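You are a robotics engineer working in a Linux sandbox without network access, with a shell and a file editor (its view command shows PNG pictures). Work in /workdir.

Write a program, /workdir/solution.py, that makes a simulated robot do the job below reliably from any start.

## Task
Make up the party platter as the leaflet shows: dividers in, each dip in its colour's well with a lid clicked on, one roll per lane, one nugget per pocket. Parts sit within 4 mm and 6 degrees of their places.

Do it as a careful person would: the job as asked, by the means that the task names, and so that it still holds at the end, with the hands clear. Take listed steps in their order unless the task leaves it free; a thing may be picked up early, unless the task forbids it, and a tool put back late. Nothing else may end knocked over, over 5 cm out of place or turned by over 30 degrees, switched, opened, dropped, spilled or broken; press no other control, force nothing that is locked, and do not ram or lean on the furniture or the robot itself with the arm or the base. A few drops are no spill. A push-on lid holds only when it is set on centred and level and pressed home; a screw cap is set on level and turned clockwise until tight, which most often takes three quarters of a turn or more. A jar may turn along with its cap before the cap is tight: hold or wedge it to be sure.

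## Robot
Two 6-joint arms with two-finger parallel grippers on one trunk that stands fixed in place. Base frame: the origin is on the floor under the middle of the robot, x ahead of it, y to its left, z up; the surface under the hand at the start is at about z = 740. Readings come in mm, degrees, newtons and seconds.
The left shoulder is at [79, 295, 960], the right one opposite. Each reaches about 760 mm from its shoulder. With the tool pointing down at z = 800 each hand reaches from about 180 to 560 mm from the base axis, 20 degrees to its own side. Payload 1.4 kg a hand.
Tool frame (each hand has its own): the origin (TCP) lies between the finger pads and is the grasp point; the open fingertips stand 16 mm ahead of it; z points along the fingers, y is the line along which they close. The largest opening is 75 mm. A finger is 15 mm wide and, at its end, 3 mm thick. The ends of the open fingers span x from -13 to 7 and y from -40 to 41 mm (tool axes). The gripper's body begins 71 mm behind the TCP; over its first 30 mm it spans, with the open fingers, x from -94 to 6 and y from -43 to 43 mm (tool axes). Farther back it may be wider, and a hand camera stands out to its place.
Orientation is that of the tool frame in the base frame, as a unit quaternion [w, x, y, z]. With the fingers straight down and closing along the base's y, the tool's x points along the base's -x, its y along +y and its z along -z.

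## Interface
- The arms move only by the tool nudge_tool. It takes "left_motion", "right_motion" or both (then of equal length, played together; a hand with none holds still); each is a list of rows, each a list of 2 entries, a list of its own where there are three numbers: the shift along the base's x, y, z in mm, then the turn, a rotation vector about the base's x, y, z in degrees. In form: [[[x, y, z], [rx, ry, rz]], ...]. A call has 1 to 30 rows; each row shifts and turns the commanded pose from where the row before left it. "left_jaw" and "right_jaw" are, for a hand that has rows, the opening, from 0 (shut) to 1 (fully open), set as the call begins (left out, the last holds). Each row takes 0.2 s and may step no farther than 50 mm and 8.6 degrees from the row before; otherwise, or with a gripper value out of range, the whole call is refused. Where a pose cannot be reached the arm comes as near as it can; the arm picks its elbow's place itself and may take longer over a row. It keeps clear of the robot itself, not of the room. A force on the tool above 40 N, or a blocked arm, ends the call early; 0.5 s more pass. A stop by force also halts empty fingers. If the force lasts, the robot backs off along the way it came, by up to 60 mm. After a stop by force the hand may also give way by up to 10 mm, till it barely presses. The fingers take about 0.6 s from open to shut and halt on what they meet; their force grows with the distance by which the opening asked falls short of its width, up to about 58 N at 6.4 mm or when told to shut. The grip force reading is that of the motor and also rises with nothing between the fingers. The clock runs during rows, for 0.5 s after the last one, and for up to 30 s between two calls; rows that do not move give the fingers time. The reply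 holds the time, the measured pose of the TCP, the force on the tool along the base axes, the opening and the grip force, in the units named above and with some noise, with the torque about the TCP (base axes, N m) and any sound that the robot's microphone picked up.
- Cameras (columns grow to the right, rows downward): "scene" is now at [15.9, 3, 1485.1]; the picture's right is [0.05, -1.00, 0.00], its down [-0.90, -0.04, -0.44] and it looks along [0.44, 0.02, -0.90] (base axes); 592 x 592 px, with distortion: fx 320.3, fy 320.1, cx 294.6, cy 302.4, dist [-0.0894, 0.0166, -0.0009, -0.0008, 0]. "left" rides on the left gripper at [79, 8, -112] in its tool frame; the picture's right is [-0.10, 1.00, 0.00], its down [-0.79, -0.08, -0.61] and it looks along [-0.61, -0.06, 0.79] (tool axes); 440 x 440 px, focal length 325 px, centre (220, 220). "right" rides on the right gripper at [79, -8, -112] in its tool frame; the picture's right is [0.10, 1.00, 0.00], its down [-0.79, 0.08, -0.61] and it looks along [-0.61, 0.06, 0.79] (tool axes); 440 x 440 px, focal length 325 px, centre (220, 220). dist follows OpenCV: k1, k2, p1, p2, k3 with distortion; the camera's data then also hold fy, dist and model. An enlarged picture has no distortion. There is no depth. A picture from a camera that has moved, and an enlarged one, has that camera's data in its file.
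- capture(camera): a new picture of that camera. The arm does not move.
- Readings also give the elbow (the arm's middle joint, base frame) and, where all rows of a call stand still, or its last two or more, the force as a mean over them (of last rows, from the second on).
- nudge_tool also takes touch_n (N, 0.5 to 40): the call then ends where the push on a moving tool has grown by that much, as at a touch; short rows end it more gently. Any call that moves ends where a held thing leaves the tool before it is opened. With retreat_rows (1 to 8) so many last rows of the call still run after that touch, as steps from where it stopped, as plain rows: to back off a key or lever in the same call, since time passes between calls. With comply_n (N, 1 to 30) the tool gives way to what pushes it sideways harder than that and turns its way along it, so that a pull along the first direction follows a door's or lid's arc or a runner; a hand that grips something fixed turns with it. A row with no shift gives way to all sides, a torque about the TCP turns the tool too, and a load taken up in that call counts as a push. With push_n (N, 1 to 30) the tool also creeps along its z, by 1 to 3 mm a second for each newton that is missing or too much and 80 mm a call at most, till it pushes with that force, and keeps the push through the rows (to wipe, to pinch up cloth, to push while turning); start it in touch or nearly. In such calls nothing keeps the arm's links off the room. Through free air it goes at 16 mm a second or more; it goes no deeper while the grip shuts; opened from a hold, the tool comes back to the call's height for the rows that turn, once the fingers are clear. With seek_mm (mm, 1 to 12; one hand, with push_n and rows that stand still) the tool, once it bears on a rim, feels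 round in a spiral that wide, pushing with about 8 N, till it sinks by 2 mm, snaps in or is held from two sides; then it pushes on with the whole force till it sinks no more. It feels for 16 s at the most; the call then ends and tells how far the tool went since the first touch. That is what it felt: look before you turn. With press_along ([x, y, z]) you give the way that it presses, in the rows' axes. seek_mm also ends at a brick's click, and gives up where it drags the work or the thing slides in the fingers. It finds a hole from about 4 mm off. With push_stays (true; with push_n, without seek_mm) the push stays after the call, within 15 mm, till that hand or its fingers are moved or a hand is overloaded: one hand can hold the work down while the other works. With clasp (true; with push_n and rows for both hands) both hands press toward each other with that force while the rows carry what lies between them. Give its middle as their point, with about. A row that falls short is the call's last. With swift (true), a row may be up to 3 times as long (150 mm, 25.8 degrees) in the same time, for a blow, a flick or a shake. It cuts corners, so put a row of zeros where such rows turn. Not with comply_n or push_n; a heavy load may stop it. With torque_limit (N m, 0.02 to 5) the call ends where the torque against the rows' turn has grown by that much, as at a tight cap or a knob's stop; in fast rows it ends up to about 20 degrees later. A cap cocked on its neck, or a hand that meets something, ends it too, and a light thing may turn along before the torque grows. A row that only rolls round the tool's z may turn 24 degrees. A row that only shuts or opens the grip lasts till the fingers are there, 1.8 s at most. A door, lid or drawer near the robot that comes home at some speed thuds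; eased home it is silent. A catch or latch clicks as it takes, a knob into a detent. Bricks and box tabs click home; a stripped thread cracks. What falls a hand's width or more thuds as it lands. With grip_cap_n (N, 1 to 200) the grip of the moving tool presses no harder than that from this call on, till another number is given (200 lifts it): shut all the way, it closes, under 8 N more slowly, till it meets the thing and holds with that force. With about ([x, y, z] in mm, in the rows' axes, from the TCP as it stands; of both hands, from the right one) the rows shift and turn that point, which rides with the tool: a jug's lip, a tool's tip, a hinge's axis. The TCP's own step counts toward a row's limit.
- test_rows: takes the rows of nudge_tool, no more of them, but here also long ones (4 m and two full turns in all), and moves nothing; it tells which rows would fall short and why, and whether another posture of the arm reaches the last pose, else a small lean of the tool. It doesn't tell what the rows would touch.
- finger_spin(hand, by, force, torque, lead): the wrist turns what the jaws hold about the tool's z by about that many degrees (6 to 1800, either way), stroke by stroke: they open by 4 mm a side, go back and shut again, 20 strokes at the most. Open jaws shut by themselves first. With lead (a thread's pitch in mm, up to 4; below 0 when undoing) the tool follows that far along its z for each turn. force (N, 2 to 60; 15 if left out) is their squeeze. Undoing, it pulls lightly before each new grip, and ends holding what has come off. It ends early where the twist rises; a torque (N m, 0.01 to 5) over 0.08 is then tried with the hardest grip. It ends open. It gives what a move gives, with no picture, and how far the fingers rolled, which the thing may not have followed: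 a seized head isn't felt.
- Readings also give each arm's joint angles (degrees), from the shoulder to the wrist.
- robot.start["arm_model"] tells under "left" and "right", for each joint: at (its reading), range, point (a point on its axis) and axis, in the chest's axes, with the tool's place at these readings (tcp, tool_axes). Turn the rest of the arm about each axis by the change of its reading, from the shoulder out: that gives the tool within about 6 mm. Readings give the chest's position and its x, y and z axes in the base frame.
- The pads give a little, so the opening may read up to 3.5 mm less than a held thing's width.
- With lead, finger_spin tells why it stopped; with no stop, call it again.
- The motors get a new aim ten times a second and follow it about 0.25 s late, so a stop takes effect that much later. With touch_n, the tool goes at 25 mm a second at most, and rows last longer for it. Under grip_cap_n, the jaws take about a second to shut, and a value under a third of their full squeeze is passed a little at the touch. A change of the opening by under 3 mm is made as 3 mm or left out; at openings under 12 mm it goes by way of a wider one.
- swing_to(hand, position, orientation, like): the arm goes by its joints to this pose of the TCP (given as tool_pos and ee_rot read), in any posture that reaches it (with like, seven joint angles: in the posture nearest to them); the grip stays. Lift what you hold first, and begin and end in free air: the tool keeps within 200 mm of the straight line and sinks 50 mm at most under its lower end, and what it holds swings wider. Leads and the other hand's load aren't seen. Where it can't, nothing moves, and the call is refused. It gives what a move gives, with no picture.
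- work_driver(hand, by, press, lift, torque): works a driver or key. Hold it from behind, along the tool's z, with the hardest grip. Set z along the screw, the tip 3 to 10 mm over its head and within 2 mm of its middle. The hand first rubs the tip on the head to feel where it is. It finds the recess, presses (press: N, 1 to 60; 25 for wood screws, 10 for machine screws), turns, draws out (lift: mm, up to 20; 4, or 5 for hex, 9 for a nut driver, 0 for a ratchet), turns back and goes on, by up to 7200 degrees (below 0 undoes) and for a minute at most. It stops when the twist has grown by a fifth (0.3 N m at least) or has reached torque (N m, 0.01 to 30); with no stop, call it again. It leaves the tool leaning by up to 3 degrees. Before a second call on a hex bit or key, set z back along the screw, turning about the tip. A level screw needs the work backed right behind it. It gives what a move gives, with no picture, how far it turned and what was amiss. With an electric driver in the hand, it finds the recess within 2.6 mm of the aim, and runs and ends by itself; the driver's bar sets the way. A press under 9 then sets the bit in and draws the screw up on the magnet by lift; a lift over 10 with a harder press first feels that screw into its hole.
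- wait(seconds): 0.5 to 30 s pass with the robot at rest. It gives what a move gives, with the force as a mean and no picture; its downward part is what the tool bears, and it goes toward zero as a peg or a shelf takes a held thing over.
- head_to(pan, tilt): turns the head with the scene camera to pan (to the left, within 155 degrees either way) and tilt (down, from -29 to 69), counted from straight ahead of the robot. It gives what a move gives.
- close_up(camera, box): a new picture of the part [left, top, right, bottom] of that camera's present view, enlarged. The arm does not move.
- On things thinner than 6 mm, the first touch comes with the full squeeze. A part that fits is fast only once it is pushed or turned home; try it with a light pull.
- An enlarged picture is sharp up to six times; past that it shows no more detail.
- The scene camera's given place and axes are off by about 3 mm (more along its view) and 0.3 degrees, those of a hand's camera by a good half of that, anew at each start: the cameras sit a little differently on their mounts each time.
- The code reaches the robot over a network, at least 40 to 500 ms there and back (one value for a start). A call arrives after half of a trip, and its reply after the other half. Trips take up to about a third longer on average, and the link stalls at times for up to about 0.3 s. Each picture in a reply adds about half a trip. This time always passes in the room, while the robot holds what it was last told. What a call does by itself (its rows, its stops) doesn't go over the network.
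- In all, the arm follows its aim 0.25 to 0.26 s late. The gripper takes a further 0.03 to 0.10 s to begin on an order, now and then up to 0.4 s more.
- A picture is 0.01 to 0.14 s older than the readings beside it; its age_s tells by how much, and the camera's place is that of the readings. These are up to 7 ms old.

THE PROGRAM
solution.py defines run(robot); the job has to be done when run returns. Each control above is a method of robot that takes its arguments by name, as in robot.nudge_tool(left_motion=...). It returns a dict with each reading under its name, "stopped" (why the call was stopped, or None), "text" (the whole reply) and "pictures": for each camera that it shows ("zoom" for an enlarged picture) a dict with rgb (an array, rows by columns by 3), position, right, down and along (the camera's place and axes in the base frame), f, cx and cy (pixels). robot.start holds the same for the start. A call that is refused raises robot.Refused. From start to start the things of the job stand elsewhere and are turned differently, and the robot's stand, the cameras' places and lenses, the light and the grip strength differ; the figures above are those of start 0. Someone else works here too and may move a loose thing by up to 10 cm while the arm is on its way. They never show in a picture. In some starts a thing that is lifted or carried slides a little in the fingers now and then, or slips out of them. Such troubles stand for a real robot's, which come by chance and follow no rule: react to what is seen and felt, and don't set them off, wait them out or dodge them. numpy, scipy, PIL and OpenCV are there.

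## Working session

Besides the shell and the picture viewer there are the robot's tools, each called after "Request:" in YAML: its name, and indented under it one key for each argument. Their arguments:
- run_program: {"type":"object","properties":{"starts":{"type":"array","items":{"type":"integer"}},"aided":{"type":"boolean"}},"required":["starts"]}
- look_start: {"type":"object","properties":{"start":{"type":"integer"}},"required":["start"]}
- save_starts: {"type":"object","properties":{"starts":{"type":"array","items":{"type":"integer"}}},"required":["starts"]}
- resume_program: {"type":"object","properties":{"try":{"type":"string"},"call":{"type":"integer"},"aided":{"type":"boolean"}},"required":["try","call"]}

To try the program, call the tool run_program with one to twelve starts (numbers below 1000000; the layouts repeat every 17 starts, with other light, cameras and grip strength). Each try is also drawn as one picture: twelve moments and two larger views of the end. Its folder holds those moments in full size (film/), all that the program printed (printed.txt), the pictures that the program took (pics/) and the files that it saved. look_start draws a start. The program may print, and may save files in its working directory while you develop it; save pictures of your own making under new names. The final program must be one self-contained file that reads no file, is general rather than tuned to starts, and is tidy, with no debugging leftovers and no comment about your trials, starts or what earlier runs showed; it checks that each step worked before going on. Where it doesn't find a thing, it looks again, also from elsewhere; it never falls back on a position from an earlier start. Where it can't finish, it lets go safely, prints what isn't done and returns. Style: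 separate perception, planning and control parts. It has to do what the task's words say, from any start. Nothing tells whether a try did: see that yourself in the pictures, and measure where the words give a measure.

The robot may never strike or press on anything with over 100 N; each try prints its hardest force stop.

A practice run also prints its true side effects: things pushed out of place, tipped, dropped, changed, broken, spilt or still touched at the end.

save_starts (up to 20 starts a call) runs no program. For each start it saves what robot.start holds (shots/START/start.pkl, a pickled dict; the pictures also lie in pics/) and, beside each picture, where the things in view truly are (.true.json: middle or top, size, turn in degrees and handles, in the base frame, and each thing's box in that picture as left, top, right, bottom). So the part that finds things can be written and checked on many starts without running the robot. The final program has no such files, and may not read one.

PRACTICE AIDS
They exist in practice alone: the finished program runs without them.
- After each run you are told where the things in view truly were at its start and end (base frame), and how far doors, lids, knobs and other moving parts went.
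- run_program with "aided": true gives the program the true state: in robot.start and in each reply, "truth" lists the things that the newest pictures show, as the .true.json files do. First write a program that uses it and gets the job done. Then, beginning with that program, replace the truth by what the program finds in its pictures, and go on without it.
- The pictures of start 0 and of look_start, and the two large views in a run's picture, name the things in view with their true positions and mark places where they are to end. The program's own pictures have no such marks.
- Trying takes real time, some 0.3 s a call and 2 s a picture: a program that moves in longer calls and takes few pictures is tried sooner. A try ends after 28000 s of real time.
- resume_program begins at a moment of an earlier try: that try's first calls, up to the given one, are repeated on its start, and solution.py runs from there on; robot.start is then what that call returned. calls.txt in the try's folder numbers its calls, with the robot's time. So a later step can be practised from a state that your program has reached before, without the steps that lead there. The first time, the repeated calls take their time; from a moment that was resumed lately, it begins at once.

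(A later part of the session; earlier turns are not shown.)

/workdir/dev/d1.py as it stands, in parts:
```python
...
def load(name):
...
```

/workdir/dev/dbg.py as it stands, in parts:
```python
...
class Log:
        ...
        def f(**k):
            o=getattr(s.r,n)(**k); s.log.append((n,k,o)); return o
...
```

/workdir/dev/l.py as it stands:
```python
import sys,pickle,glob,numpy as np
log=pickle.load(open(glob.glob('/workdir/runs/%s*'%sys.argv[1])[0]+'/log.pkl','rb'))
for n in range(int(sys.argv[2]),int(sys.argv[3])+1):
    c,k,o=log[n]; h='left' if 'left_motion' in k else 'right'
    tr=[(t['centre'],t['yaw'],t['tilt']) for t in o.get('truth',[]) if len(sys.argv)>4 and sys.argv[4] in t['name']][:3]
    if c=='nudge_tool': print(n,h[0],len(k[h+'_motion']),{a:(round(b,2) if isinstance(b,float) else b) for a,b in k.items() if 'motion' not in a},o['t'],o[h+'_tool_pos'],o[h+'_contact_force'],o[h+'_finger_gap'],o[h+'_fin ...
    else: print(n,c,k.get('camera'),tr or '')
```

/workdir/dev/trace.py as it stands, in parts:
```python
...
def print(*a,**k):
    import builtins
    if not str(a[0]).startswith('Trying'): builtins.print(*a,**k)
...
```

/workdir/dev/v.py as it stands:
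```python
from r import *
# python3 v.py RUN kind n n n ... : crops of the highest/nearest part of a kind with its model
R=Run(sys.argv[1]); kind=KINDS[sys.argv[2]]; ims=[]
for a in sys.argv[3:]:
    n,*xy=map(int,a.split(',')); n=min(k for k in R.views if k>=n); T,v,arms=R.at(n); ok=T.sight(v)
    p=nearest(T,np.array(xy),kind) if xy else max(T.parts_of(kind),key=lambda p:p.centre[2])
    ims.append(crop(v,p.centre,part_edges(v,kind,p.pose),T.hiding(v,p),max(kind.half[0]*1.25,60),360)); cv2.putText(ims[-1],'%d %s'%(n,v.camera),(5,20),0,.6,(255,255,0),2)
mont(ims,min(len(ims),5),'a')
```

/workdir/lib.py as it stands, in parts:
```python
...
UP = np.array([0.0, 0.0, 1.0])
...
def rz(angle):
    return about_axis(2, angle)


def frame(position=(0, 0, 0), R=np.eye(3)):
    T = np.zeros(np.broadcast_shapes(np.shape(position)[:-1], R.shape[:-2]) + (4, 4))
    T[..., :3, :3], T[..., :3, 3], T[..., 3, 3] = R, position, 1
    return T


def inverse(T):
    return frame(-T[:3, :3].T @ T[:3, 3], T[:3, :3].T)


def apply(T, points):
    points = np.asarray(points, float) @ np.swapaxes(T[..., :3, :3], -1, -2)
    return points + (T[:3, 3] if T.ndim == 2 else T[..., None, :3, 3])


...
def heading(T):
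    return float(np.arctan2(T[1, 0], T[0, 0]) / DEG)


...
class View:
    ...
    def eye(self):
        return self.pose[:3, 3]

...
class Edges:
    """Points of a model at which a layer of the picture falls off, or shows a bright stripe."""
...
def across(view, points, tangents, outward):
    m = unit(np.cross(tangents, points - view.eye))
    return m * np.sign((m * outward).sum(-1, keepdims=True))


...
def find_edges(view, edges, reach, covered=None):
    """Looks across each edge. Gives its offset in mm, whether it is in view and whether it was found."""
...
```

View /workdir/tmp/a.png

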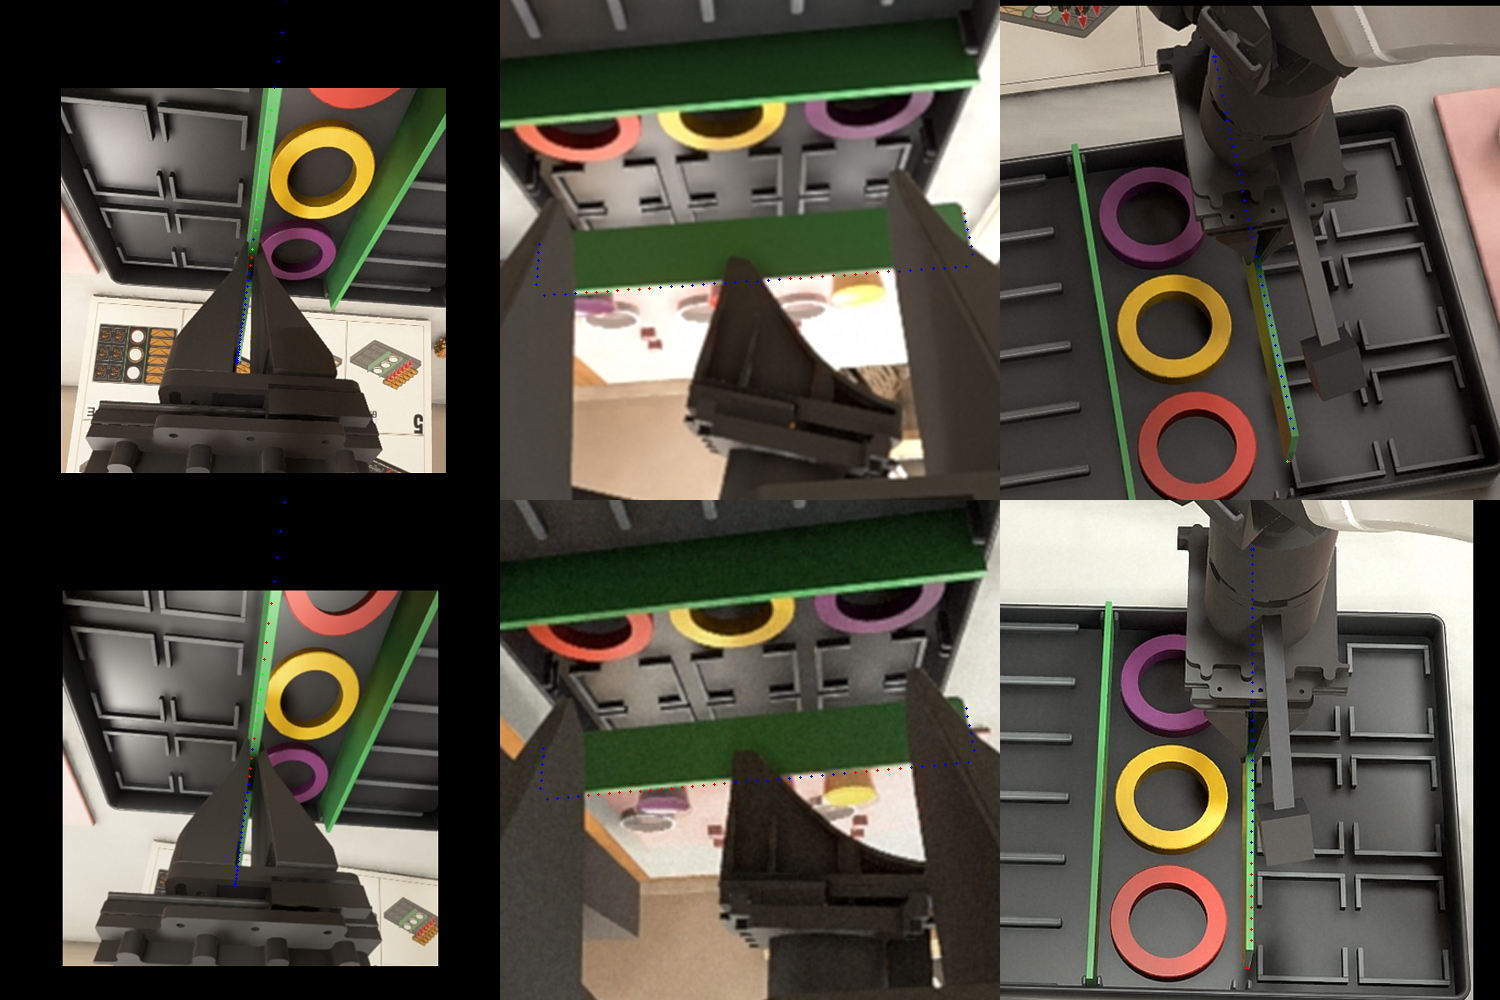

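```bash
cd /workdir/dev && cat > d2.py <<'E'
from r import *
S=pickle.load(open('/workdir/tmp/div.pkl','rb'))
for s in S:
    if not s['first']: continue
    for v in s['views'][1:]:
        if v.camera=='scene': continue
        P=frame(np.array(s['truth']['centre']),rz(heading(s['prior']))); eye=apply(inverse(P),v.eye); sd=np.sign(eye[1]); out=[]
        for z,y in((19,-2*sd),(-19,2*sd)):
            pts=apply(P,np.linspace((-110,y,z),(110,y,z),40)); m=across(v,pts,P[:3,0],UP*z); o,vis,f=find_edges(v,Edges(pts,m,green,.1),5,v.mask); out.append(np.median(o[f]/abs(m[f,2])) if f.any() else np.nan)
        for x in(-120,120):
            pts=apply(P,[(x,2*sd,z) for z in range(-12,14,3)]); m=across(v,pts,UP,P[:3,0]*x); o,vis,f=find_edges(v,Edges(pts,m,green,.1),6,v.mask); out.append(np.median(o[f]) if f.any() else np.nan)
        print(s['run'],s['n'],'top,bottom,ends',np.array(out),'elev %.0f'%np.degrees(np.arctan2(eye[2],abs(eye[1]))))
E
python3 d2.py
```

```text
023 48 top,bottom,ends [-1.0  1.3  nan  nan] elev 24
023 85 top,bottom,ends [-3.5  2.0  nan  nan] elev 24
024_start0 50 top,bottom,ends [-3.3 -1.0  nan  nan] elev 25
024_start0 85 top,bottom,ends [-3.8  0.1  nan  nan] elev 25
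024_start1 46 top,bottom,ends [-0.3  0.2  nan  nan] elev 25
024_start1 82 top,bottom,ends [-3.4  1.3  nan -1.3] elev 25
024_start3 50 top,bottom,ends [ 0.6 -1.0  nan  nan] elev 25
024_start3 83 top,bottom,ends [-3.1  0.3  nan -1.2] elev 25
024_start4 50 top,bottom,ends [-0.3  0.2  nan  nan] elev 25
024_start4 84 top,bottom,ends [-3.0  1.0  nan  nan] elev 25
```

```bash
cd /workdir && awk '/^#664/{p=1} /^#711/{p=0} p' runs/024_start1/out.txt | cut -c1-140; python3 dev/l.py 024_start1 676 681 | cut -c1-200; cd dev; python3 v.py 024_start1 nugget 669,750,226 688,750,226 695,750,226
```

```text
#664 t1508 MOVE l nugget(749,225)->(350,250)* c21.2 y-45 t52 l-7 a0 g48/64/58
  seen #667 [-1.0  3.6 -0.1  0.1  0.4  2.5] (62, 68) ERR [-4.5  2.8 -0.1] yaw 2 tilt 0
#667 t1521 MOVE l nugget(748,228)->(325,250)* c22.9 y-45 t52 l-14 a0 g48/57/57
  seen #669 [-0.5 -0.4 -0.0  0.3  0.0  0.1] (61, 68) ERR [-5.0  2.4 -0.1] yaw 2 tilt 0
  down #677 7 miss [-1.2  0.7 -2.6  0.2  0.4 -0.2] 
  tips up #678 [ 1.1 -0.8  2.5]
  shut 0.0 3.5
#680 SETBACK the fingers missed the nugget (61, 68)
#686 survey [2, 3, 3, 6, 6]
#686 t1562 MOVE l nugget(759,227)->(350,250)* c27.2 y-30 t52 l-20 a0 g43/53/53
  seen #689 [ -2.6  -0.5  -0.0   0.0   0.9 170.6] (41, 48) ERR [-7.1 -1.6 -0.0] yaw -10 tilt 0
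#689 t1573 MOVE l nugget(756,227)->(350,250)* c26.7 y165 t52 l-20 a0 g37/42/46
  seen #691 [  -0.9    1.0   -0.0   -0.1   -0.3 -175.8] (45, 51) ERR [-8.0 -0.6 -0.1] yaw -6 tilt 0
#691 t1578 MOVE l nugget(755,228)->(350,250)* c25.0 y-30 t52 l-14 a0 g44/53/53
  seen #693 [ 2.4  3.9 -0.0  0.1  0.3  7.7] (56, 67) ERR [-5.6  3.3 -0.1] yaw 2 tilt 0
#693 t1583 MOVE l nugget(758,232)->(350,250)* c27.2 y-30 t52 l-20 a0 g43/53/53
  seen #695 [-0.2 -0.2  0.1  0.2 -0.6 -7.4] (42, 48) ERR [-5.8  3.1 -0.0] yaw -5 tilt 0
  down #703 7 miss [-0.1 -0.7 -1.8  0.0  0.2  0.0] 
  shut 0.0 38.8
#705 SETBACK the fingers missed the nugget (42, 48)
676 l 4 {} 1539.3 [739.2, 227.8, 762.7] [-4.2, 0.7, 1.3] 63.2 0.1   
677 l 3 {} 1540.6 [739.2, 228.7, 758.4] [-4.0, 0.3, 0.9] 63.2 0.1   
678 l 5 {} 1542.3 [740.3, 227.9, 760.9] [3.0, -1.2, -1.0] 63.2 0.1   
679 l 9 {'grip_cap_n': 4.5, 'left_jaw': 0.0} 1548.7 [740.0, 226.3, 762.9] [-2.0, -0.3, -0.2] 0.0 3.5   
680 l 6 {'left_jaw': 0.84} 1551.0 [739.9, 226.1, 763.0] [0.0, 0.6, -0.4] 62.9 0.1   
681 l 13 {} 1554.3 [736.3, 241.0, 815.5] [1.5, -0.4, 0.1] 62.9 0.1   
```

```bash
cd /workdir; ls; wc -l src/*; cat build.sh; cat src/60_table.py src/65_cameras.py
```

```text
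build.sh
dev
lib.py
mont.py
out.txt
pics
runs
shots
solution.py
src
start0
tmp
  137 src/10_geometry.py
  116 src/20_robot.py
  113 src/30_parts.py
  258 src/40_views.py
  159 src/50_platter.py
  162 src/55_sight.py
   31 src/57_furniture.py
  215 src/60_table.py
   43 src/65_cameras.py
  152 src/70_room.py
  192 src/75_moves.py
  130 src/80_arm.py
  268 src/85_handling.py
  184 src/90_job.py
 2160 total
#!/bin/bash
# build.sh -> lib.py (all of src) ; build.sh dev/x.py -> solution.py = lib + dev/dbg.py + x ; build.sh final -> solution.py = lib
cd /workdir; cat src/*.py > lib.py
if [ "$1" = final ]; then cp lib.py solution.py; elif [ -n "$1" ]; then cat lib.py dev/dbg.py "$@" > solution.py; fi
# ======================================================================================
# Perception: what is known of the table
# ======================================================================================

def within(pose, half, points):
    return outside_box(apply(inverse(pose), points), half) < 0


# For each kind: the least score of its outline in a search, and the least share of its edges that must be found.
CONVINCING = {DIVIDER: (0.6, 0.7), CUP: (0.35, 0.45), LID: (0.35, 0.55), ROLL: (0.8, 0.6), NUGGET: (0.8, 0.78)}


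def convincing(kind, fit, leniency=0.0):
    return fit.visible >= 16 and fit.share > CONVINCING[kind][1] * (1 - leniency)


class Table:
    """The platter, the boards, the leaflet and every part that has been found."""
    MANY_POINTS = 30

    def __init__(self, calibration):
        self.calibration = calibration
        self.boards, self.leaflet, self.clips, self.parts = [], None, [], []
        self.places = [Place.at(kind, spot) for kind, spots in LEAFLET_STEPS for spot in spots]

    # ---- where things are

    @property
    def platter(self):
        return self.calibration.platter()

    def goal(self, place):
        return self.platter @ place.pose

    def on_platter(self, pose):
        return bool(within(self.platter, PLATTER_HALF, pose[:3, 3]))

    def parts_of(self, kind):
        return [part for part in self.parts if part.kind is kind]

    def places_of(self, kind):
        return [place for place in self.places if place.kind is kind]

    def ground(self, points):
        """The height of the table, a board or the platter at some points."""
        on_board = np.any([within(board, BOARD_HALF, points) for board in self.boards], 0)
        relief = platter_relief(apply(inverse(self.platter), points))
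        return TABLE + np.where(relief > 0, relief, BOARD * on_board)

    def suits(self, part, place):
        if part.kind is CUP:
            return place is min(self.places_of(CUP), key=lambda well: abs(wrap(well.hue - part.hue)))
        return part.kind is place.kind

    def miss(self, part, place):
        """How far a part is from a place: in mm and in degrees."""
        off = inverse(self.goal(place)) @ part.pose
        turn = 0.0 if part.kind.round else abs(wrap(heading(off), 180))
        pitch = np.arcsin(min(abs(off[2, 0]), 1)) / DEG
        rise = max(off[2, 3] + abs(off[2, 0]) * DIVIDER.half[0] * (part.kind is DIVIDER), 0)
        return float(np.hypot(norm(off[:2, 3]), rise)), float(np.hypot(turn, slant(off) if part.kind.round else pitch))

    def occupant(self, place):
        """The part that lies at a place, however badly."""
        near = [part for part in self.parts_of(place.kind) if self.miss(part, place)[0] < 19]
        return min(near, key=lambda part: self.miss(part, place)[0], default=None)

    def settled(self, part):
        return any(self.occupant(place) is part and self.suits(part, place) for place in self.places_of(part.kind))

    def blocker(self, place):
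        """The part that lies at a place or reaches into it."""
        def intrudes(part):
            points = apply(inverse(self.goal(place)) @ part.pose, surface(-0.8 * part.kind.half, 0.8 * part.kind.half, 6))
            return (outside_box(points, place.kind.half, min(place.kind.half[:2])) < 0).any() and not self.settled(part)

        return self.occupant(place) or next(filter(intrudes, self.parts), None)

    def stacked(self, part, kind):
        """The lid on a cup, or the cup under a lid."""
        return next((other for other in self.parts_of(kind) if {kind, part.kind} == {CUP, LID}
                     and norm((other.centre - part.centre)[:2]) < 19), None)

    def resting(self, kind, pose):
        """The pose in which a part would lie still where it is, and the doubt about that."""
        level = frame(pose[:3, 3], rz(heading(pose)))
        for place in self.places_of(kind):
            way = self.goal(place)[:3, 3] - pose[:3, 3]
            if norm(way[:2]) < 15:
                height, tilt = {DIVIDER: (6, [1, 3]), LID: (2, [4, 4])}.get(kind, (0.7, [2, 2]))
                return shifted(level, UP * way[2]), spread([4, 4, height], [*tilt, 8])
        sole = apply(level, circle(72) * [*kind.sole, 0])
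        heights = self.ground(sole)
        plane = linprog([0, 0, 1], A_ub=-np.c_[sole[:, :2] - pose[:2, 3], np.ones(72)], b_ub=-heights,
                        bounds=[(-0.4, 0.4), (-0.4, 0.4), (None, None)]).x
        centre = np.r_[pose[:2, 3], plane[2] + kind.half[2]]
        height, tilt = (0.5, 1.0) if np.ptp(heights) < 1 else (1.5, 5.0)
        tipped = rot(np.arctan([plane[1], -plane[0], 0]) / DEG)
        return frame(centre, tipped @ level[:3, :3]), spread([5, 5, height], [tilt, tilt, 9])

    # ---- the platter in a picture

    def sight(self, view):
        """Finds the platter in a view near where it is expected, and calibrates on it."""
        mask = view.covered.copy()
        for part in self.parts:
            view.cover(mask, part.corners, 1.5)
        expected, doubt = self.platter, self.calibration.doubt(view)
        wide = np.trace(doubt[:2, :2]) > 3 ** 2
        start = align_rings(view, expected) if wide and view.camera != "scene" else None
        fit = fit_platter(view, expected, doubt, mask, start, wide)
        if fit.share < 0.85 and not wide:
            looser = doubt + spread([4, 4, 0], [0, 0, 1])
            nudged = max((fit_platter(view, expected, looser, mask, shifted(expected, shift))
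                          for shift in combinations((-5, 0, 5), (-5, 0, 5), [0]).T), key=lambda fit: fit.matched)
            if nudged.matched > 1.2 * fit.matched and nudged.share > 0.7 and nudged.visible >= self.MANY_POINTS:
                self.calibration.loosen_platter(4, 1)
                fit, doubt = nudged, looser
        if fit.visible < self.MANY_POINTS or fit.share < 0.55:
            return False
        self.calibration.update(view, expected, doubt, fit)
        self.carry_along(expected)
        return True

    def sight_all(self, views):
        """Those of some views that show the platter, all placed to suit what they tell together."""
        found = [(view, inverse(self.platter) @ view.pose) for view in views if self.sight(view)]
        for view, relative in found:
            view.pose = self.platter @ relative
        return [view for view, _ in found]

    def carry_along(self, old_platter):
        for part in self.parts:
            if within(old_platter, PLATTER_HALF, part.centre):
                part.pose = self.platter @ inverse(old_platter) @ part.pose

    def read_ring_colours(self, view):
        for place in self.places_of(CUP):
            ring = circle(24) * (RING_INNER + RING_OUTER) / 2 + (*place.pose[:2, 3], RING_TOP)
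            place.hue = hue_at(view, apply(self.platter, ring))

    # ---- the parts in a picture

    def hiding(self, view, part):
        """The mask of what hides a part or looks like it."""
        mask, kind = view.covered.copy(), part.kind
        for other in self.parts:
            nearer = view.local(other.centre)[2] < view.local(part.centre)[2] and other.corners[:, 2].max() > part.centre[2]
            alike = other.kind is kind or kind.food and (other.kind.food or other.kind is CUP)
            if other is not part and (alike or nearer) and other is not self.stacked(part, other.kind):
                view.cover(mask, other.corners, 1.5)
        for side in (-1, 1) if kind is DIVIDER else ():
            view.cover(mask, apply(self.platter, box((-3.2, -170, 0), (0, 170, RIM_TOP)) * [side, 1, 1] + [side * 125, 0, 0]))
        for well in WELLS if kind.food else ():
            view.cover(mask, apply(self.platter, circle(16) * RING_OUTER + (*well, RING_TOP)))
        return mask

    def locate(self, part, views, reach=6.0):
        """Fits a part that lies at rest near its known pose."""
        masks = [(view, self.hiding(view, part)) for view in views]
        fits = []
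        for turn in (0, 180) if part.kind is NUGGET else (0,):
            first = fit_part(part.kind, masks, *self.resting(part.kind, part.pose @ frame(R=rz(turn))), reach=reach)
            fits.append(fit_part(part.kind, masks, *self.resting(part.kind, first.pose), first.pose, reach / 2))
        return max(fits, key=lambda fit: fit.share)

    def review(self, views, parts):
        """Looks at known parts again; gives those that are plainly not where they were."""
        gone = []
        for part in parts:
            fits = [self.locate(part, [view]) for view in views
                    if view.clear(view.project(part.corners)).any() and not self.stacked(part, LID)]
            good = [fit for fit in fits if convincing(part.kind, fit, 0.2)]
            if good:
                part.pose = max(good, key=lambda fit: fit.matched).pose
            elif any(fit.visible >= self.MANY_POINTS for fit in fits):
                gone.append(part)
        return gone

    def forget(self, parts):
        self.parts = [part for part in self.parts if part not in parts]

    def around(self, part, distance):
        return [other for other in self.parts if other is not part and norm(other.centre - part.centre) < distance]

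    def missing(self):
        return [kind for kind, _ in LEAFLET_STEPS if len(self.parts_of(kind)) < kind.count]

    def search(self, kind, views, leniency=0.0):
        """Adds the parts of a kind that some views show and that are not yet known."""
        guesses = []
        for view in views:
            mask = view.covered.copy()
            for other in self.parts:
                if other.kind is kind or other.kind.food and kind.food:
                    view.cover(mask, other.corners)
            guesses += [(score, pose, view) for score, pose in search_parts(view, kind, mask)]
        for score, pose, view in sorted(guesses, key=lambda guess: -guess[0]):
            if score < CONVINCING[kind][0] * (1 - leniency) or len(self.parts_of(kind)) == kind.count:
                break
            drop = self.resting(kind, pose)[0][2, 3] - pose[2, 3]
            part = Part(kind, shifted(pose, (pose[:3, 3] - view.eye) * drop / (pose[2, 3] - view.eye[2])))
            if not self.taken(part):
                fit = self.locate(part, [view], 9)
                part.pose = fit.pose
                if fit.visible >= self.MANY_POINTS and convincing(kind, fit, leniency) and not self.taken(part):
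                    part.hue = hue_at(view, apply(fit.pose, lathe((8, SAUCE_LEVEL), (18, SAUCE_LEVEL))))
                    self.parts.append(part)

    def taken(self, part):
        """Whether what was found at a pose is already accounted for."""
        rivals = [other for other in self.parts if not (part.kind is LID and other.kind is CUP)]
        return any(within(other.pose, other.kind.half + 4, part.centre) for other in rivals)


class Cameras:
    """Takes pictures, and marks in each what the robot and the leaflet cover."""

    def __init__(self, robot, arms, table):
        self.robot, self.arms, self.table = robot, arms, table
        self.whole_scene = None

    def view(self, camera, picture):
        view = View(picture, self.table.calibration.camera(camera, stated_pose(picture)), camera)
        for arm in self.arms.values():
            if arm.hand == camera:
                view.cover_hand(view.pose @ inverse(arm.model.mount), arm.gap)
            else:
                view.cover_arm(arm.hand, arm.joints + arm.model.offsets)
        view.cover(view.covered, box(PLATE_LOW, PLATE_HIGH), 3)
        if self.table.leaflet is not None:
            view.cover(view.covered, apply(self.table.leaflet, LEAFLET), 4)
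        return view

    def capture(self, camera):
        return self.view(camera, self.robot.capture(camera=camera)["pictures"][camera])

    def overview(self):
        self.whole_scene = self.capture("scene")
        return self.whole_scene

    def close_up(self, points):
        uv = self.whole_scene.project(points)
        size = np.array(self.whole_scene.covered.shape[::-1]) - 1
        half = min(np.ptp(uv, axis=0).max(), size.min()) / 2
        middle = np.clip((uv.min(0) + uv.max(0)) / 2, half, size - half)
        reply = self.robot.close_up(camera="scene", box=[int(v) for v in (*(middle - half), *(middle + half))])
        return self.view("scene", reply["pictures"]["zoom"])

    def platter(self):
        return self.close_up(apply(self.table.platter, box((-135, -180, 15), (135, 180, 15))))

    def sides(self):
        y = self.table.platter[1, 3]
        return [self.close_up(box((160, y + side * 150, TABLE), (far, y + side * 560, TABLE)))
                for side, far in ((1, 820), (-1, 700))]
```

```bash
cd /workdir; cat src/85_handling.py src/90_job.py
```

```text
# ======================================================================================
# Control: taking, putting and pressing
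# ======================================================================================

PARKED = np.array([-38.0, -8, 97, 72, 90, 0])


@dataclass
class Load:
    """A part in a hand."""
    move: Move
    taken: np.ndarray          # the part in the tool's frame, as it was gripped
    held: np.ndarray           # the same, as last seen
    origin: np.ndarray         # where it was taken from
    gap: float
    goal: np.ndarray           # in the frame of the platter, if it lies on that
    attempts: int = 0


class Hands:
    """Carries out single moves, one arm at a time, and checks each against the cameras and the readings."""
    SETTLE = 6                 # rows that it takes a hand to stand quite still

    def __init__(self, arms, table, cameras):
        self.arms, self.table, self.cameras = arms, table, cameras
        self.load = None

    def other(self, arm):
        return next(other for other in self.arms.values() if other is not arm)

    # ---- through free air

    def outline(self, arm, gap):
        """Points of a hand and of what it holds, in the tool's frame."""
        points = hand_points(gap, gap)
        if self.load and self.load.move.hand == arm.hand:
            half = self.load.move.part.kind.half
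            points = np.vstack([points, apply(self.load.held, surface(-half, half, 20))])
        return points

    def rise(self, arm):
        """Lifts a hand clear of the table; an arm that is nearly straight also draws it in."""
        for _ in range(4):
            tool = arm.pose
            lowest = apply(tool, self.outline(arm, arm.gap))[:, 2].min()
            if lowest > CARRY_HEIGHT - 12:
                return
            inward = unit((shoulder(arm.hand) - tool[:3, 3]) * [1, 1, 0])
            lines = [arm.line_to(shifted(hovering(tool, lowest), inward * pull)) for pull in (0, 15, 40)]
            arm.follow(next((line for line in lines if line[:, 2].min() > min(JOINT_LOW[2], arm.joints[2] - 1)), lines[-1]), 7)
        raise Setback(f"the {arm.hand} hand does not come free")

    def go(self, arm, q, gap=None):
        if np.isnan(q).any():
            raise Setback(f"the {arm.hand} arm does not reach")
        self.rise(arm)
        room = Room(self.table, without=self.load.move.part if self.load else None)
        widest = max(arm.gap, gap or 0)
        for stops in ([q], [PARKED * [0.3, 1, 1, 1, 1, 1], q]):
            legs = [route(arm.model, room, start, end, self.outline(arm, widest), widest)
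                    for start, end in zip([arm.joints, *stops], stops)]
            if all(leg is not None for leg in legs):
                return arm.follow(np.vstack(legs), 25 if self.load else 35, gap, self.SETTLE)
        raise Setback(f"the {arm.hand} arm finds no free way")

    def park(self, arm):
        if abs(arm.joints - PARKED).max() > 4:
            self.go(arm, PARKED)

    def travel(self, arm, tool, gap=None):
        self.park(self.other(arm))
        self.go(arm, arm.model.joints(tool), gap)

    def look_at(self, arm, target, yaw, tilt=0.0, distance=280.0):
        """A view of a point from the hand's camera, if the arm finds a pose for it."""
        tool = lookout(arm.model, Room(self.table), target, yaw, tilt, distance)
        if tool is not None:
            self.travel(arm, tool, FULL_GAP)
            return self.cameras.capture(arm.hand)

    def watch(self, arm, target):
        """Puts a hand where it sees a point from its own side and leaves room for the other hand there."""
        room, side = Room(self.table), SIDE[arm.hand]
        room.fence(target[1] - side * 100, side)
        tool = lookout(arm.model, room, target, 90 * side, 10, 380)
        self.go(arm, PARKED if tool is None else arm.model.joints(tool), FULL_GAP)

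    # ---- the fingers

    def clear_tips(self, arm, narrowest, widest):
        """Lifts a hand a little if its fingertips would scrape the ground between two openings."""
        tips = np.vstack([finger_points(gap, gap + 2) for gap in np.arange(narrowest, widest + 1, 2)])
        for _ in range(2):
            points = apply(arm.pose, tips)
            lack = 0.8 + (self.table.ground(points) - points[:, 2]).max()
            if lack > 0:
                arm.glide(shifted(arm.pose, UP * min(lack + 0.7, 3)), 3)

    def let_go(self, arm, gap):
        """Opens the fingers; where something holds them back, it eases off and tries a little higher."""
        self.clear_tips(arm, arm.gap, gap)
        arm.set_gap(gap)
        if arm.gap < gap - 3:
            arm.set_gap(arm.gap - 1)
            arm.glide(shifted(arm.pose, UP * 4), 3)
            arm.set_gap(gap)
        self.load = None

    # ---- taking

    def approach(self, move):
        """Brings the hand over a part and looks at it and its neighbours; tells whether it lies as thought."""
        arm, part, before = self.arms[move.hand], move.part, move.part.pose
        self.travel(arm, hovering(part.pose @ move.grip, part.corners[:, 2].min()), move.pick_gap)
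        view = self.cameras.capture(arm.hand)
        if self.table.on_platter(part.pose):
            self.table.sight(view)
        fit = self.table.locate(part, [view], 9)
        if not convincing(part.kind, fit, 0.2):
            raise Setback(f"the {part.kind.name} is not where it was")
        part.pose = fit.pose
        doubtful = self.table.review([view], self.table.around(part, 110))
        if doubtful and self.table.review([self.cameras.close_up(part.centre + block([130, 130, 0]))], doubtful):
            raise Setback(f"something near the {part.kind.name} has been moved")
        return norm(difference(part.pose, before)[3:]) < 25

    def take(self, move):
        arm, part, kind = self.arms[move.hand], move.part, move.part.kind
        tool, tips = part.pose @ move.grip, [[0, 0, FINGER_TIP]]
        above = hovering(tool, part.corners[:, 2].min())
        if abs(arm.gap - move.pick_gap) > 2:
            arm.set_gap(move.pick_gap)
        entry = part.corners[:, 2].max() - apply(tool, tips)[0, 2]
        if not arm.come_down(tool, way_out(tool), entry, tips, min((move.pick_gap - move.width) / 2 - 1, 2)):
            raise Setback(f"the fingers do not get down beside the {kind.name}")
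        leaning = abs(tool[2, 1]) > 0.3      # then the lower finger leaves the ground as it shuts
        self.clear_tips(arm, move.width - kind.give, move.width if leaning else move.pick_gap)
        try:
            arm.shut(kind.grip_force)
            if not max(move.width - kind.give - 8, 1.2) < arm.gap < move.width + 3:
                raise Setback(f"the fingers missed the {kind.name}")
        except Setback:
            arm.set_gap(move.pick_gap)
            raise
        planned = inverse(move.grip)
        held = changed(planned, difference(inverse(arm.pose) @ part.pose, planned) * [1, 0, 1, 0, 1, 0])
        goal = inverse(self.table.platter) @ move.goal if self.table.on_platter(move.goal) else None
        self.load = Load(move, held, held, arm.pose @ held, arm.gap, goal)
        arm.back_off(shifted(arm.pose, (above - tool)[:3, 3]))

    def weigh_up_load(self, views):
        """Measures how the load lies in the hand; tells whether it is still there."""
        load, part, arm = self.load, self.load.move.part, self.arms[self.load.move.hand]
        tool = views[0].pose @ inverse(arm.model.mount)
        part.pose, kind = tool @ load.held, part.kind
        axes = np.kron(np.eye(2), tool[:3, :3])
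        shape = squashed(kind, load.held[1, :3], load.move.width - arm.gap - PAD_GIVE) if kind.give else kind
        fit = fit_part(shape, [(view, self.table.hiding(view, part)) for view in views], tool @ load.taken,
                       axes @ IN_HAND[kind] @ axes.T, part.pose, 7)
        if convincing(kind, fit, 0.3):
            part.pose = fit.pose
        load.held = inverse(arm.pose) @ part.pose
        return arm.gap > max(load.gap - 12, 1.2)

    def check_load(self):
        """Forgets a load that is no longer in the hand."""
        if self.load:
            arm = self.arms[self.load.move.hand]
            arm.call([arm.STILL] * 10)
            if not self.weigh_up_load([self.cameras.capture(arm.hand)]):
                self.table.forget([self.load.move.part])
                self.load = None

    # ---- putting

    def further_views(self, arm, kind):
        """A hand sees too little of a divider: the other hand and the scene camera add to it."""
        return [self.cameras.capture(self.other(arm).hand), self.cameras.platter()] if kind is DIVIDER else []

    def look_before_putting(self, on_platter):
        part, arm = self.load.move.part, self.arms[self.load.move.hand]
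        part.pose = arm.pose @ self.load.held
        own, seen = self.cameras.capture(arm.hand), []
        if on_platter:
            seen = self.table.sight_all([own, *self.further_views(arm, part.kind)])
            if not seen and not self.table.sight(self.cameras.platter()):
                raise Setback("the platter is not where it was")
        if not self.weigh_up_load([own] + [view for view in seen if view is not own]):
            raise Setback(f"the {part.kind.name} slipped out")

    def lower(self, goal):
        """Brings the load down to a pose; tells whether it got there."""
        kind, arm = self.load.move.part.kind, self.arms[self.load.move.hand]
        tool = goal @ inverse(self.load.held)
        ends = apply(self.load.held, [(x * kind.half[0] * (not kind.round), 0, 0) for x in (-1, 1)])
        arm.come_down(tool, way_out(tool), kind.entry, ends, 0.9 if kind is DIVIDER else 1.3)
        if kind is DIVIDER and arm.JAMMED < arm.above(tool) < RING_TOP - FLOOR + 3:
            arm.feel_in()
        self.table.calibration.loosen_platter(0.25, 0.06)
        return arm.above(tool) < arm.JAMMED + 3 * kind.food

    def put(self, goal):
        """Sets the load down at a pose and draws the hand back."""
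        load, part, arm = self.load, self.load.move.part, self.arms[self.load.move.hand]
        relative, on_platter = inverse(self.table.platter) @ goal, self.table.on_platter(goal)
        tool = goal @ inverse(load.held)
        lift = (hovering(tool, goal[2, 3] - part.kind.half[2]) - tool)[:3, 3]
        if part.kind is DIVIDER and on_platter:
            self.watch(self.other(arm), goal[:3, 3])
        else:
            self.park(self.other(arm))
        self.go(arm, arm.model.joints(shifted(tool, lift)))
        for _ in range(5):
            self.look_before_putting(on_platter)
            goal = self.table.platter @ relative if on_platter else goal
            if self.lower(goal):
                break
            arm.back_off(shifted(goal @ inverse(load.held), lift), self.SETTLE)
        else:
            raise Setback(f"the {part.kind.name} does not go in")
        part.pose = arm.pose @ load.held
        self.let_go(arm, max(load.move.release_gap, arm.gap + 6))
        arm.back_off(shifted(arm.pose, lift), self.SETTLE)

    def check_put(self, move):
        """Sees where a part has come to rest."""
        arm, part, table = self.arms[move.hand], move.part, self.table
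        views = [self.cameras.capture(arm.hand)]
        if table.on_platter(part.pose):
            views = table.sight_all(views + self.further_views(arm, part.kind))
        fit = table.locate(part, views)
        if not convincing(part.kind, fit, 0.2):
            raise Setback(f"the {part.kind.name} is not where it was put")
        part.pose = fit.pose

    def press(self, lid, hand, tool):
        """Presses a lid home with shut fingertips; tells whether it clicked."""
        arm, above = self.arms[hand], hovering(tool, lid.centre[2])
        self.travel(arm, above, 0)
        arm.heard = ""
        arm.come_down(shifted(tool, UP), UP, 2, [[0, 0, FINGER_TIP]], 2)
        for force in (12, 22, 30):
            if not arm.heard:
                arm.push_down(force)
        arm.back_off(above)
        self.table.calibration.loosen_platter(0.25, 0.06)
        return "snap" in arm.heard or "click" in arm.heard

    def leave(self):
        """Sets down whatever is still held, back where it came from, and takes both hands away."""
        if self.load:
            with suppress(Setback):
                self.put(self.load.origin)
        if self.load:
            with suppress(Setback):
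                self.set_down_here()
        for arm in self.arms.values():
            with suppress(Setback):
                self.park(arm)

    def set_down_here(self):
        arm = self.arms[self.load.move.hand]
        foot = apply(arm.pose, self.outline(arm, arm.gap))[:, 2].min()
        with suppress(Setback):
            arm.come_down(shifted(arm.pose, UP * (TABLE - foot)), UP, foot - TABLE, [[0, 0, 0]], np.inf)
        self.let_go(arm, self.load.move.pick_gap)


# ======================================================================================
# The job
# ======================================================================================

class Job:
    ALLOWED = 4.0, 6.0         # mm and degrees off a place
    TRIES_PER_PLACE = 6

    def __init__(self, robot):
        self.calibration = Calibration()
        self.table = Table(self.calibration)
        self.arms = {hand: Arm(robot, hand, self.calibration) for hand in SIDE}
        self.cameras = Cameras(robot, self.arms, self.table)
        self.hands = Hands(self.arms, self.table, self.cameras)
        self.setbacks = 0

    # ---- looking

    def find_platter(self):
        """Gives a close view of the platter, after searching the whole table for it if need be."""
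        view = self.cameras.platter()
        if self.table.sight(view):
            return view
        old = self.table.platter
        self.calibration.loosen_platter(10, 3, search_platter(self.cameras.overview()))
        self.table.carry_along(old)
        view = self.cameras.platter()
        if not self.table.sight(view):
            raise Setback("the platter is not to be seen")
        return view

    def survey(self):
        """Brings the knowledge of the table up to date, from the scene camera."""
        table = self.table
        for arm in self.arms.values():
            self.hands.park(arm)
        held = self.hands.load and self.hands.load.move.part
        if held:
            held.pose = self.arms[self.hands.load.move.hand].pose @ self.hands.load.held
        views = [self.find_platter(), *self.cameras.sides()]
        table.forget(table.review(views, [part for part in table.parts if part is not held]))
        for kind in table.missing():
            table.search(kind, views)
        return views

    def search_closely(self, views):
        """Looks for missing parts with the hands' cameras, first where the scene camera sees least."""
        table = self.table
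        spots = [(x, board[1, 3] + y) for x in (195, 640, 420) for y in (70, -70) for board in table.boards]
        for x, y in spots + [(x, table.platter[1, 3]) for x in (195, 400)]:
            left = y > table.platter[1, 3]
            if any(kind.food == left for kind in table.missing()) or table.missing() and x == 420:
                arm = self.arms["left" if left else "right"]
                view = self.hands.look_at(arm, np.array([x, y, TABLE + 15]), 0, -30 if x < 300 else 0)
                views += [view] * bool(view)
                for kind in table.missing():
                    table.search(kind, views[-1:])
        for kind in table.missing():
            table.search(kind, views, leniency=0.3)

    def calibrate(self, arm):
        """Learns an arm's errors from views of the platter; they count only if it stayed in place."""
        for _ in range(3):
            before = copy.deepcopy(vars(self.calibration))
            centre = self.table.platter[:3, 3] + UP * 10
            bearing = np.arctan2(*(centre - shoulder(arm.hand))[1::-1]) / DEG
            views = (self.hands.look_at(arm, centre, bearing + yaw * SIDE[arm.hand], tilt, distance)
                     for yaw, tilt, distance in ((0, 0, 300), (55, 10, 250), (-50, 0, 300), (-10, -20, 300)))
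            sights = sum(bool(view) and self.table.sight(view) for view in views)
            self.hands.park(arm)
            if self.table.sight(self.cameras.platter()) and sights >= 3:
                return
            vars(self.calibration).update(before)
            self.survey()
        raise Setback(f"the {arm.hand} camera does not find the platter")

    def get_ready(self):
        table = self.table
        for arm in self.arms.values():
            arm.follow(np.linspace(arm.joints, PARKED, 12)[1:], 35, FULL_GAP)
        overview = self.cameras.overview()
        self.calibration.loosen_platter(10, 3, search_platter(overview))
        table.read_ring_colours(self.find_platter())
        table.boards, table.leaflet = search_boards(overview, table.platter), search_leaflet(overview, table.platter)
        for arm in self.arms.values():
            self.calibrate(arm)
        self.search_closely(self.survey())
        table.clips = [divider.pose for divider in table.parts_of(DIVIDER)]

    # ---- doing

    def in_place(self, place, limits):
        part = self.table.occupant(place)
        limits = np.maximum(limits, place.kind.near_enough)
        return bool(part) and self.table.suits(part, place) and all(self.table.miss(part, place) < limits)

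    def seated(self, place):
        return self.in_place(place, 0 if place.tries < 3 else self.ALLOWED)

    def done(self, place):
        return place.clicked if place.kind is LID else self.seated(place)

    def open_places(self, kind):
        places = self.table.places_of(kind)
        if kind is LID:
            places = [place for place, well in zip(places, self.table.places_of(CUP)) if self.in_place(well, self.ALLOWED)]
        return [place for place in places if not self.done(place) and place.tries < self.TRIES_PER_PLACE]

    def advance(self, places):
        """Does one thing toward filling some places; tells whether there was any."""
        place, planner = places[0], Planner(self.table, self.setbacks)
        if place.kind is LID and self.seated(place):
            place.tries += 1
            lid = self.table.occupant(place)
            place.clicked = self.hands.press(lid, *planner.press(lid))
            return True
        move = planner.next_move([place for place in places if not self.seated(place)])
        if move:
            if self.hands.approach(move) and Planner(self.table).still_possible(move):
                self.hands.take(move)
                (move.place or place).tries += bool(move.place)
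                self.hands.put(move.goal)
                self.hands.check_put(move)
        return bool(move)

    def recover(self, setback):
        print("Trying anew:", setback)
        self.setbacks += 1
        self.hands.check_load()
        views = self.survey()
        if self.hands.load:
            self.unload(self.hands.load)
        else:
            self.search_closely(views)

    def unload(self, load):
        """Takes a load on to its place if it can still get there, or else back."""
        move = load.move
        goal = move.goal if load.goal is None else self.table.platter @ load.goal
        load.attempts += 1
        if load.attempts < 3 and Planner(self.table).still_reachable(move, goal):
            self.hands.put(goal)
        else:
            self.hands.put(load.origin)
        self.hands.check_put(move)

    def do_step(self, kind):
        self.setbacks, setback = 0, None
        for _ in range(5 * kind.count + 6):
            try:
                if setback:
                    self.recover(setback)
                places, setback = self.open_places(kind), None
                if not places or not self.advance(places):
                    return
            except Setback as error:
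                setback = error

    def work(self):
        self.get_ready()
        for _ in range(3):
            for kind, _ in LEAFLET_STEPS:
                self.do_step(kind)
            self.search_closely(self.survey())
            if not any(self.open_places(kind) for kind, _ in LEAFLET_STEPS):
                break

    def report(self):
        undone = [place for place in self.table.places
                  if not (self.done(place) or place.kind is not LID and self.in_place(place, self.ALLOWED))]
        for place in undone:
            print(f"Not done: {place.kind.name} {self.table.places_of(place.kind).index(place) + 1}")
        if not undone:
            print("The platter is made up.")


def run(robot):
    job = Job(robot)
    try:
        job.work()
    except Setback as setback:
        print("Giving up:", setback)
    job.hands.leave()
    job.report()
```

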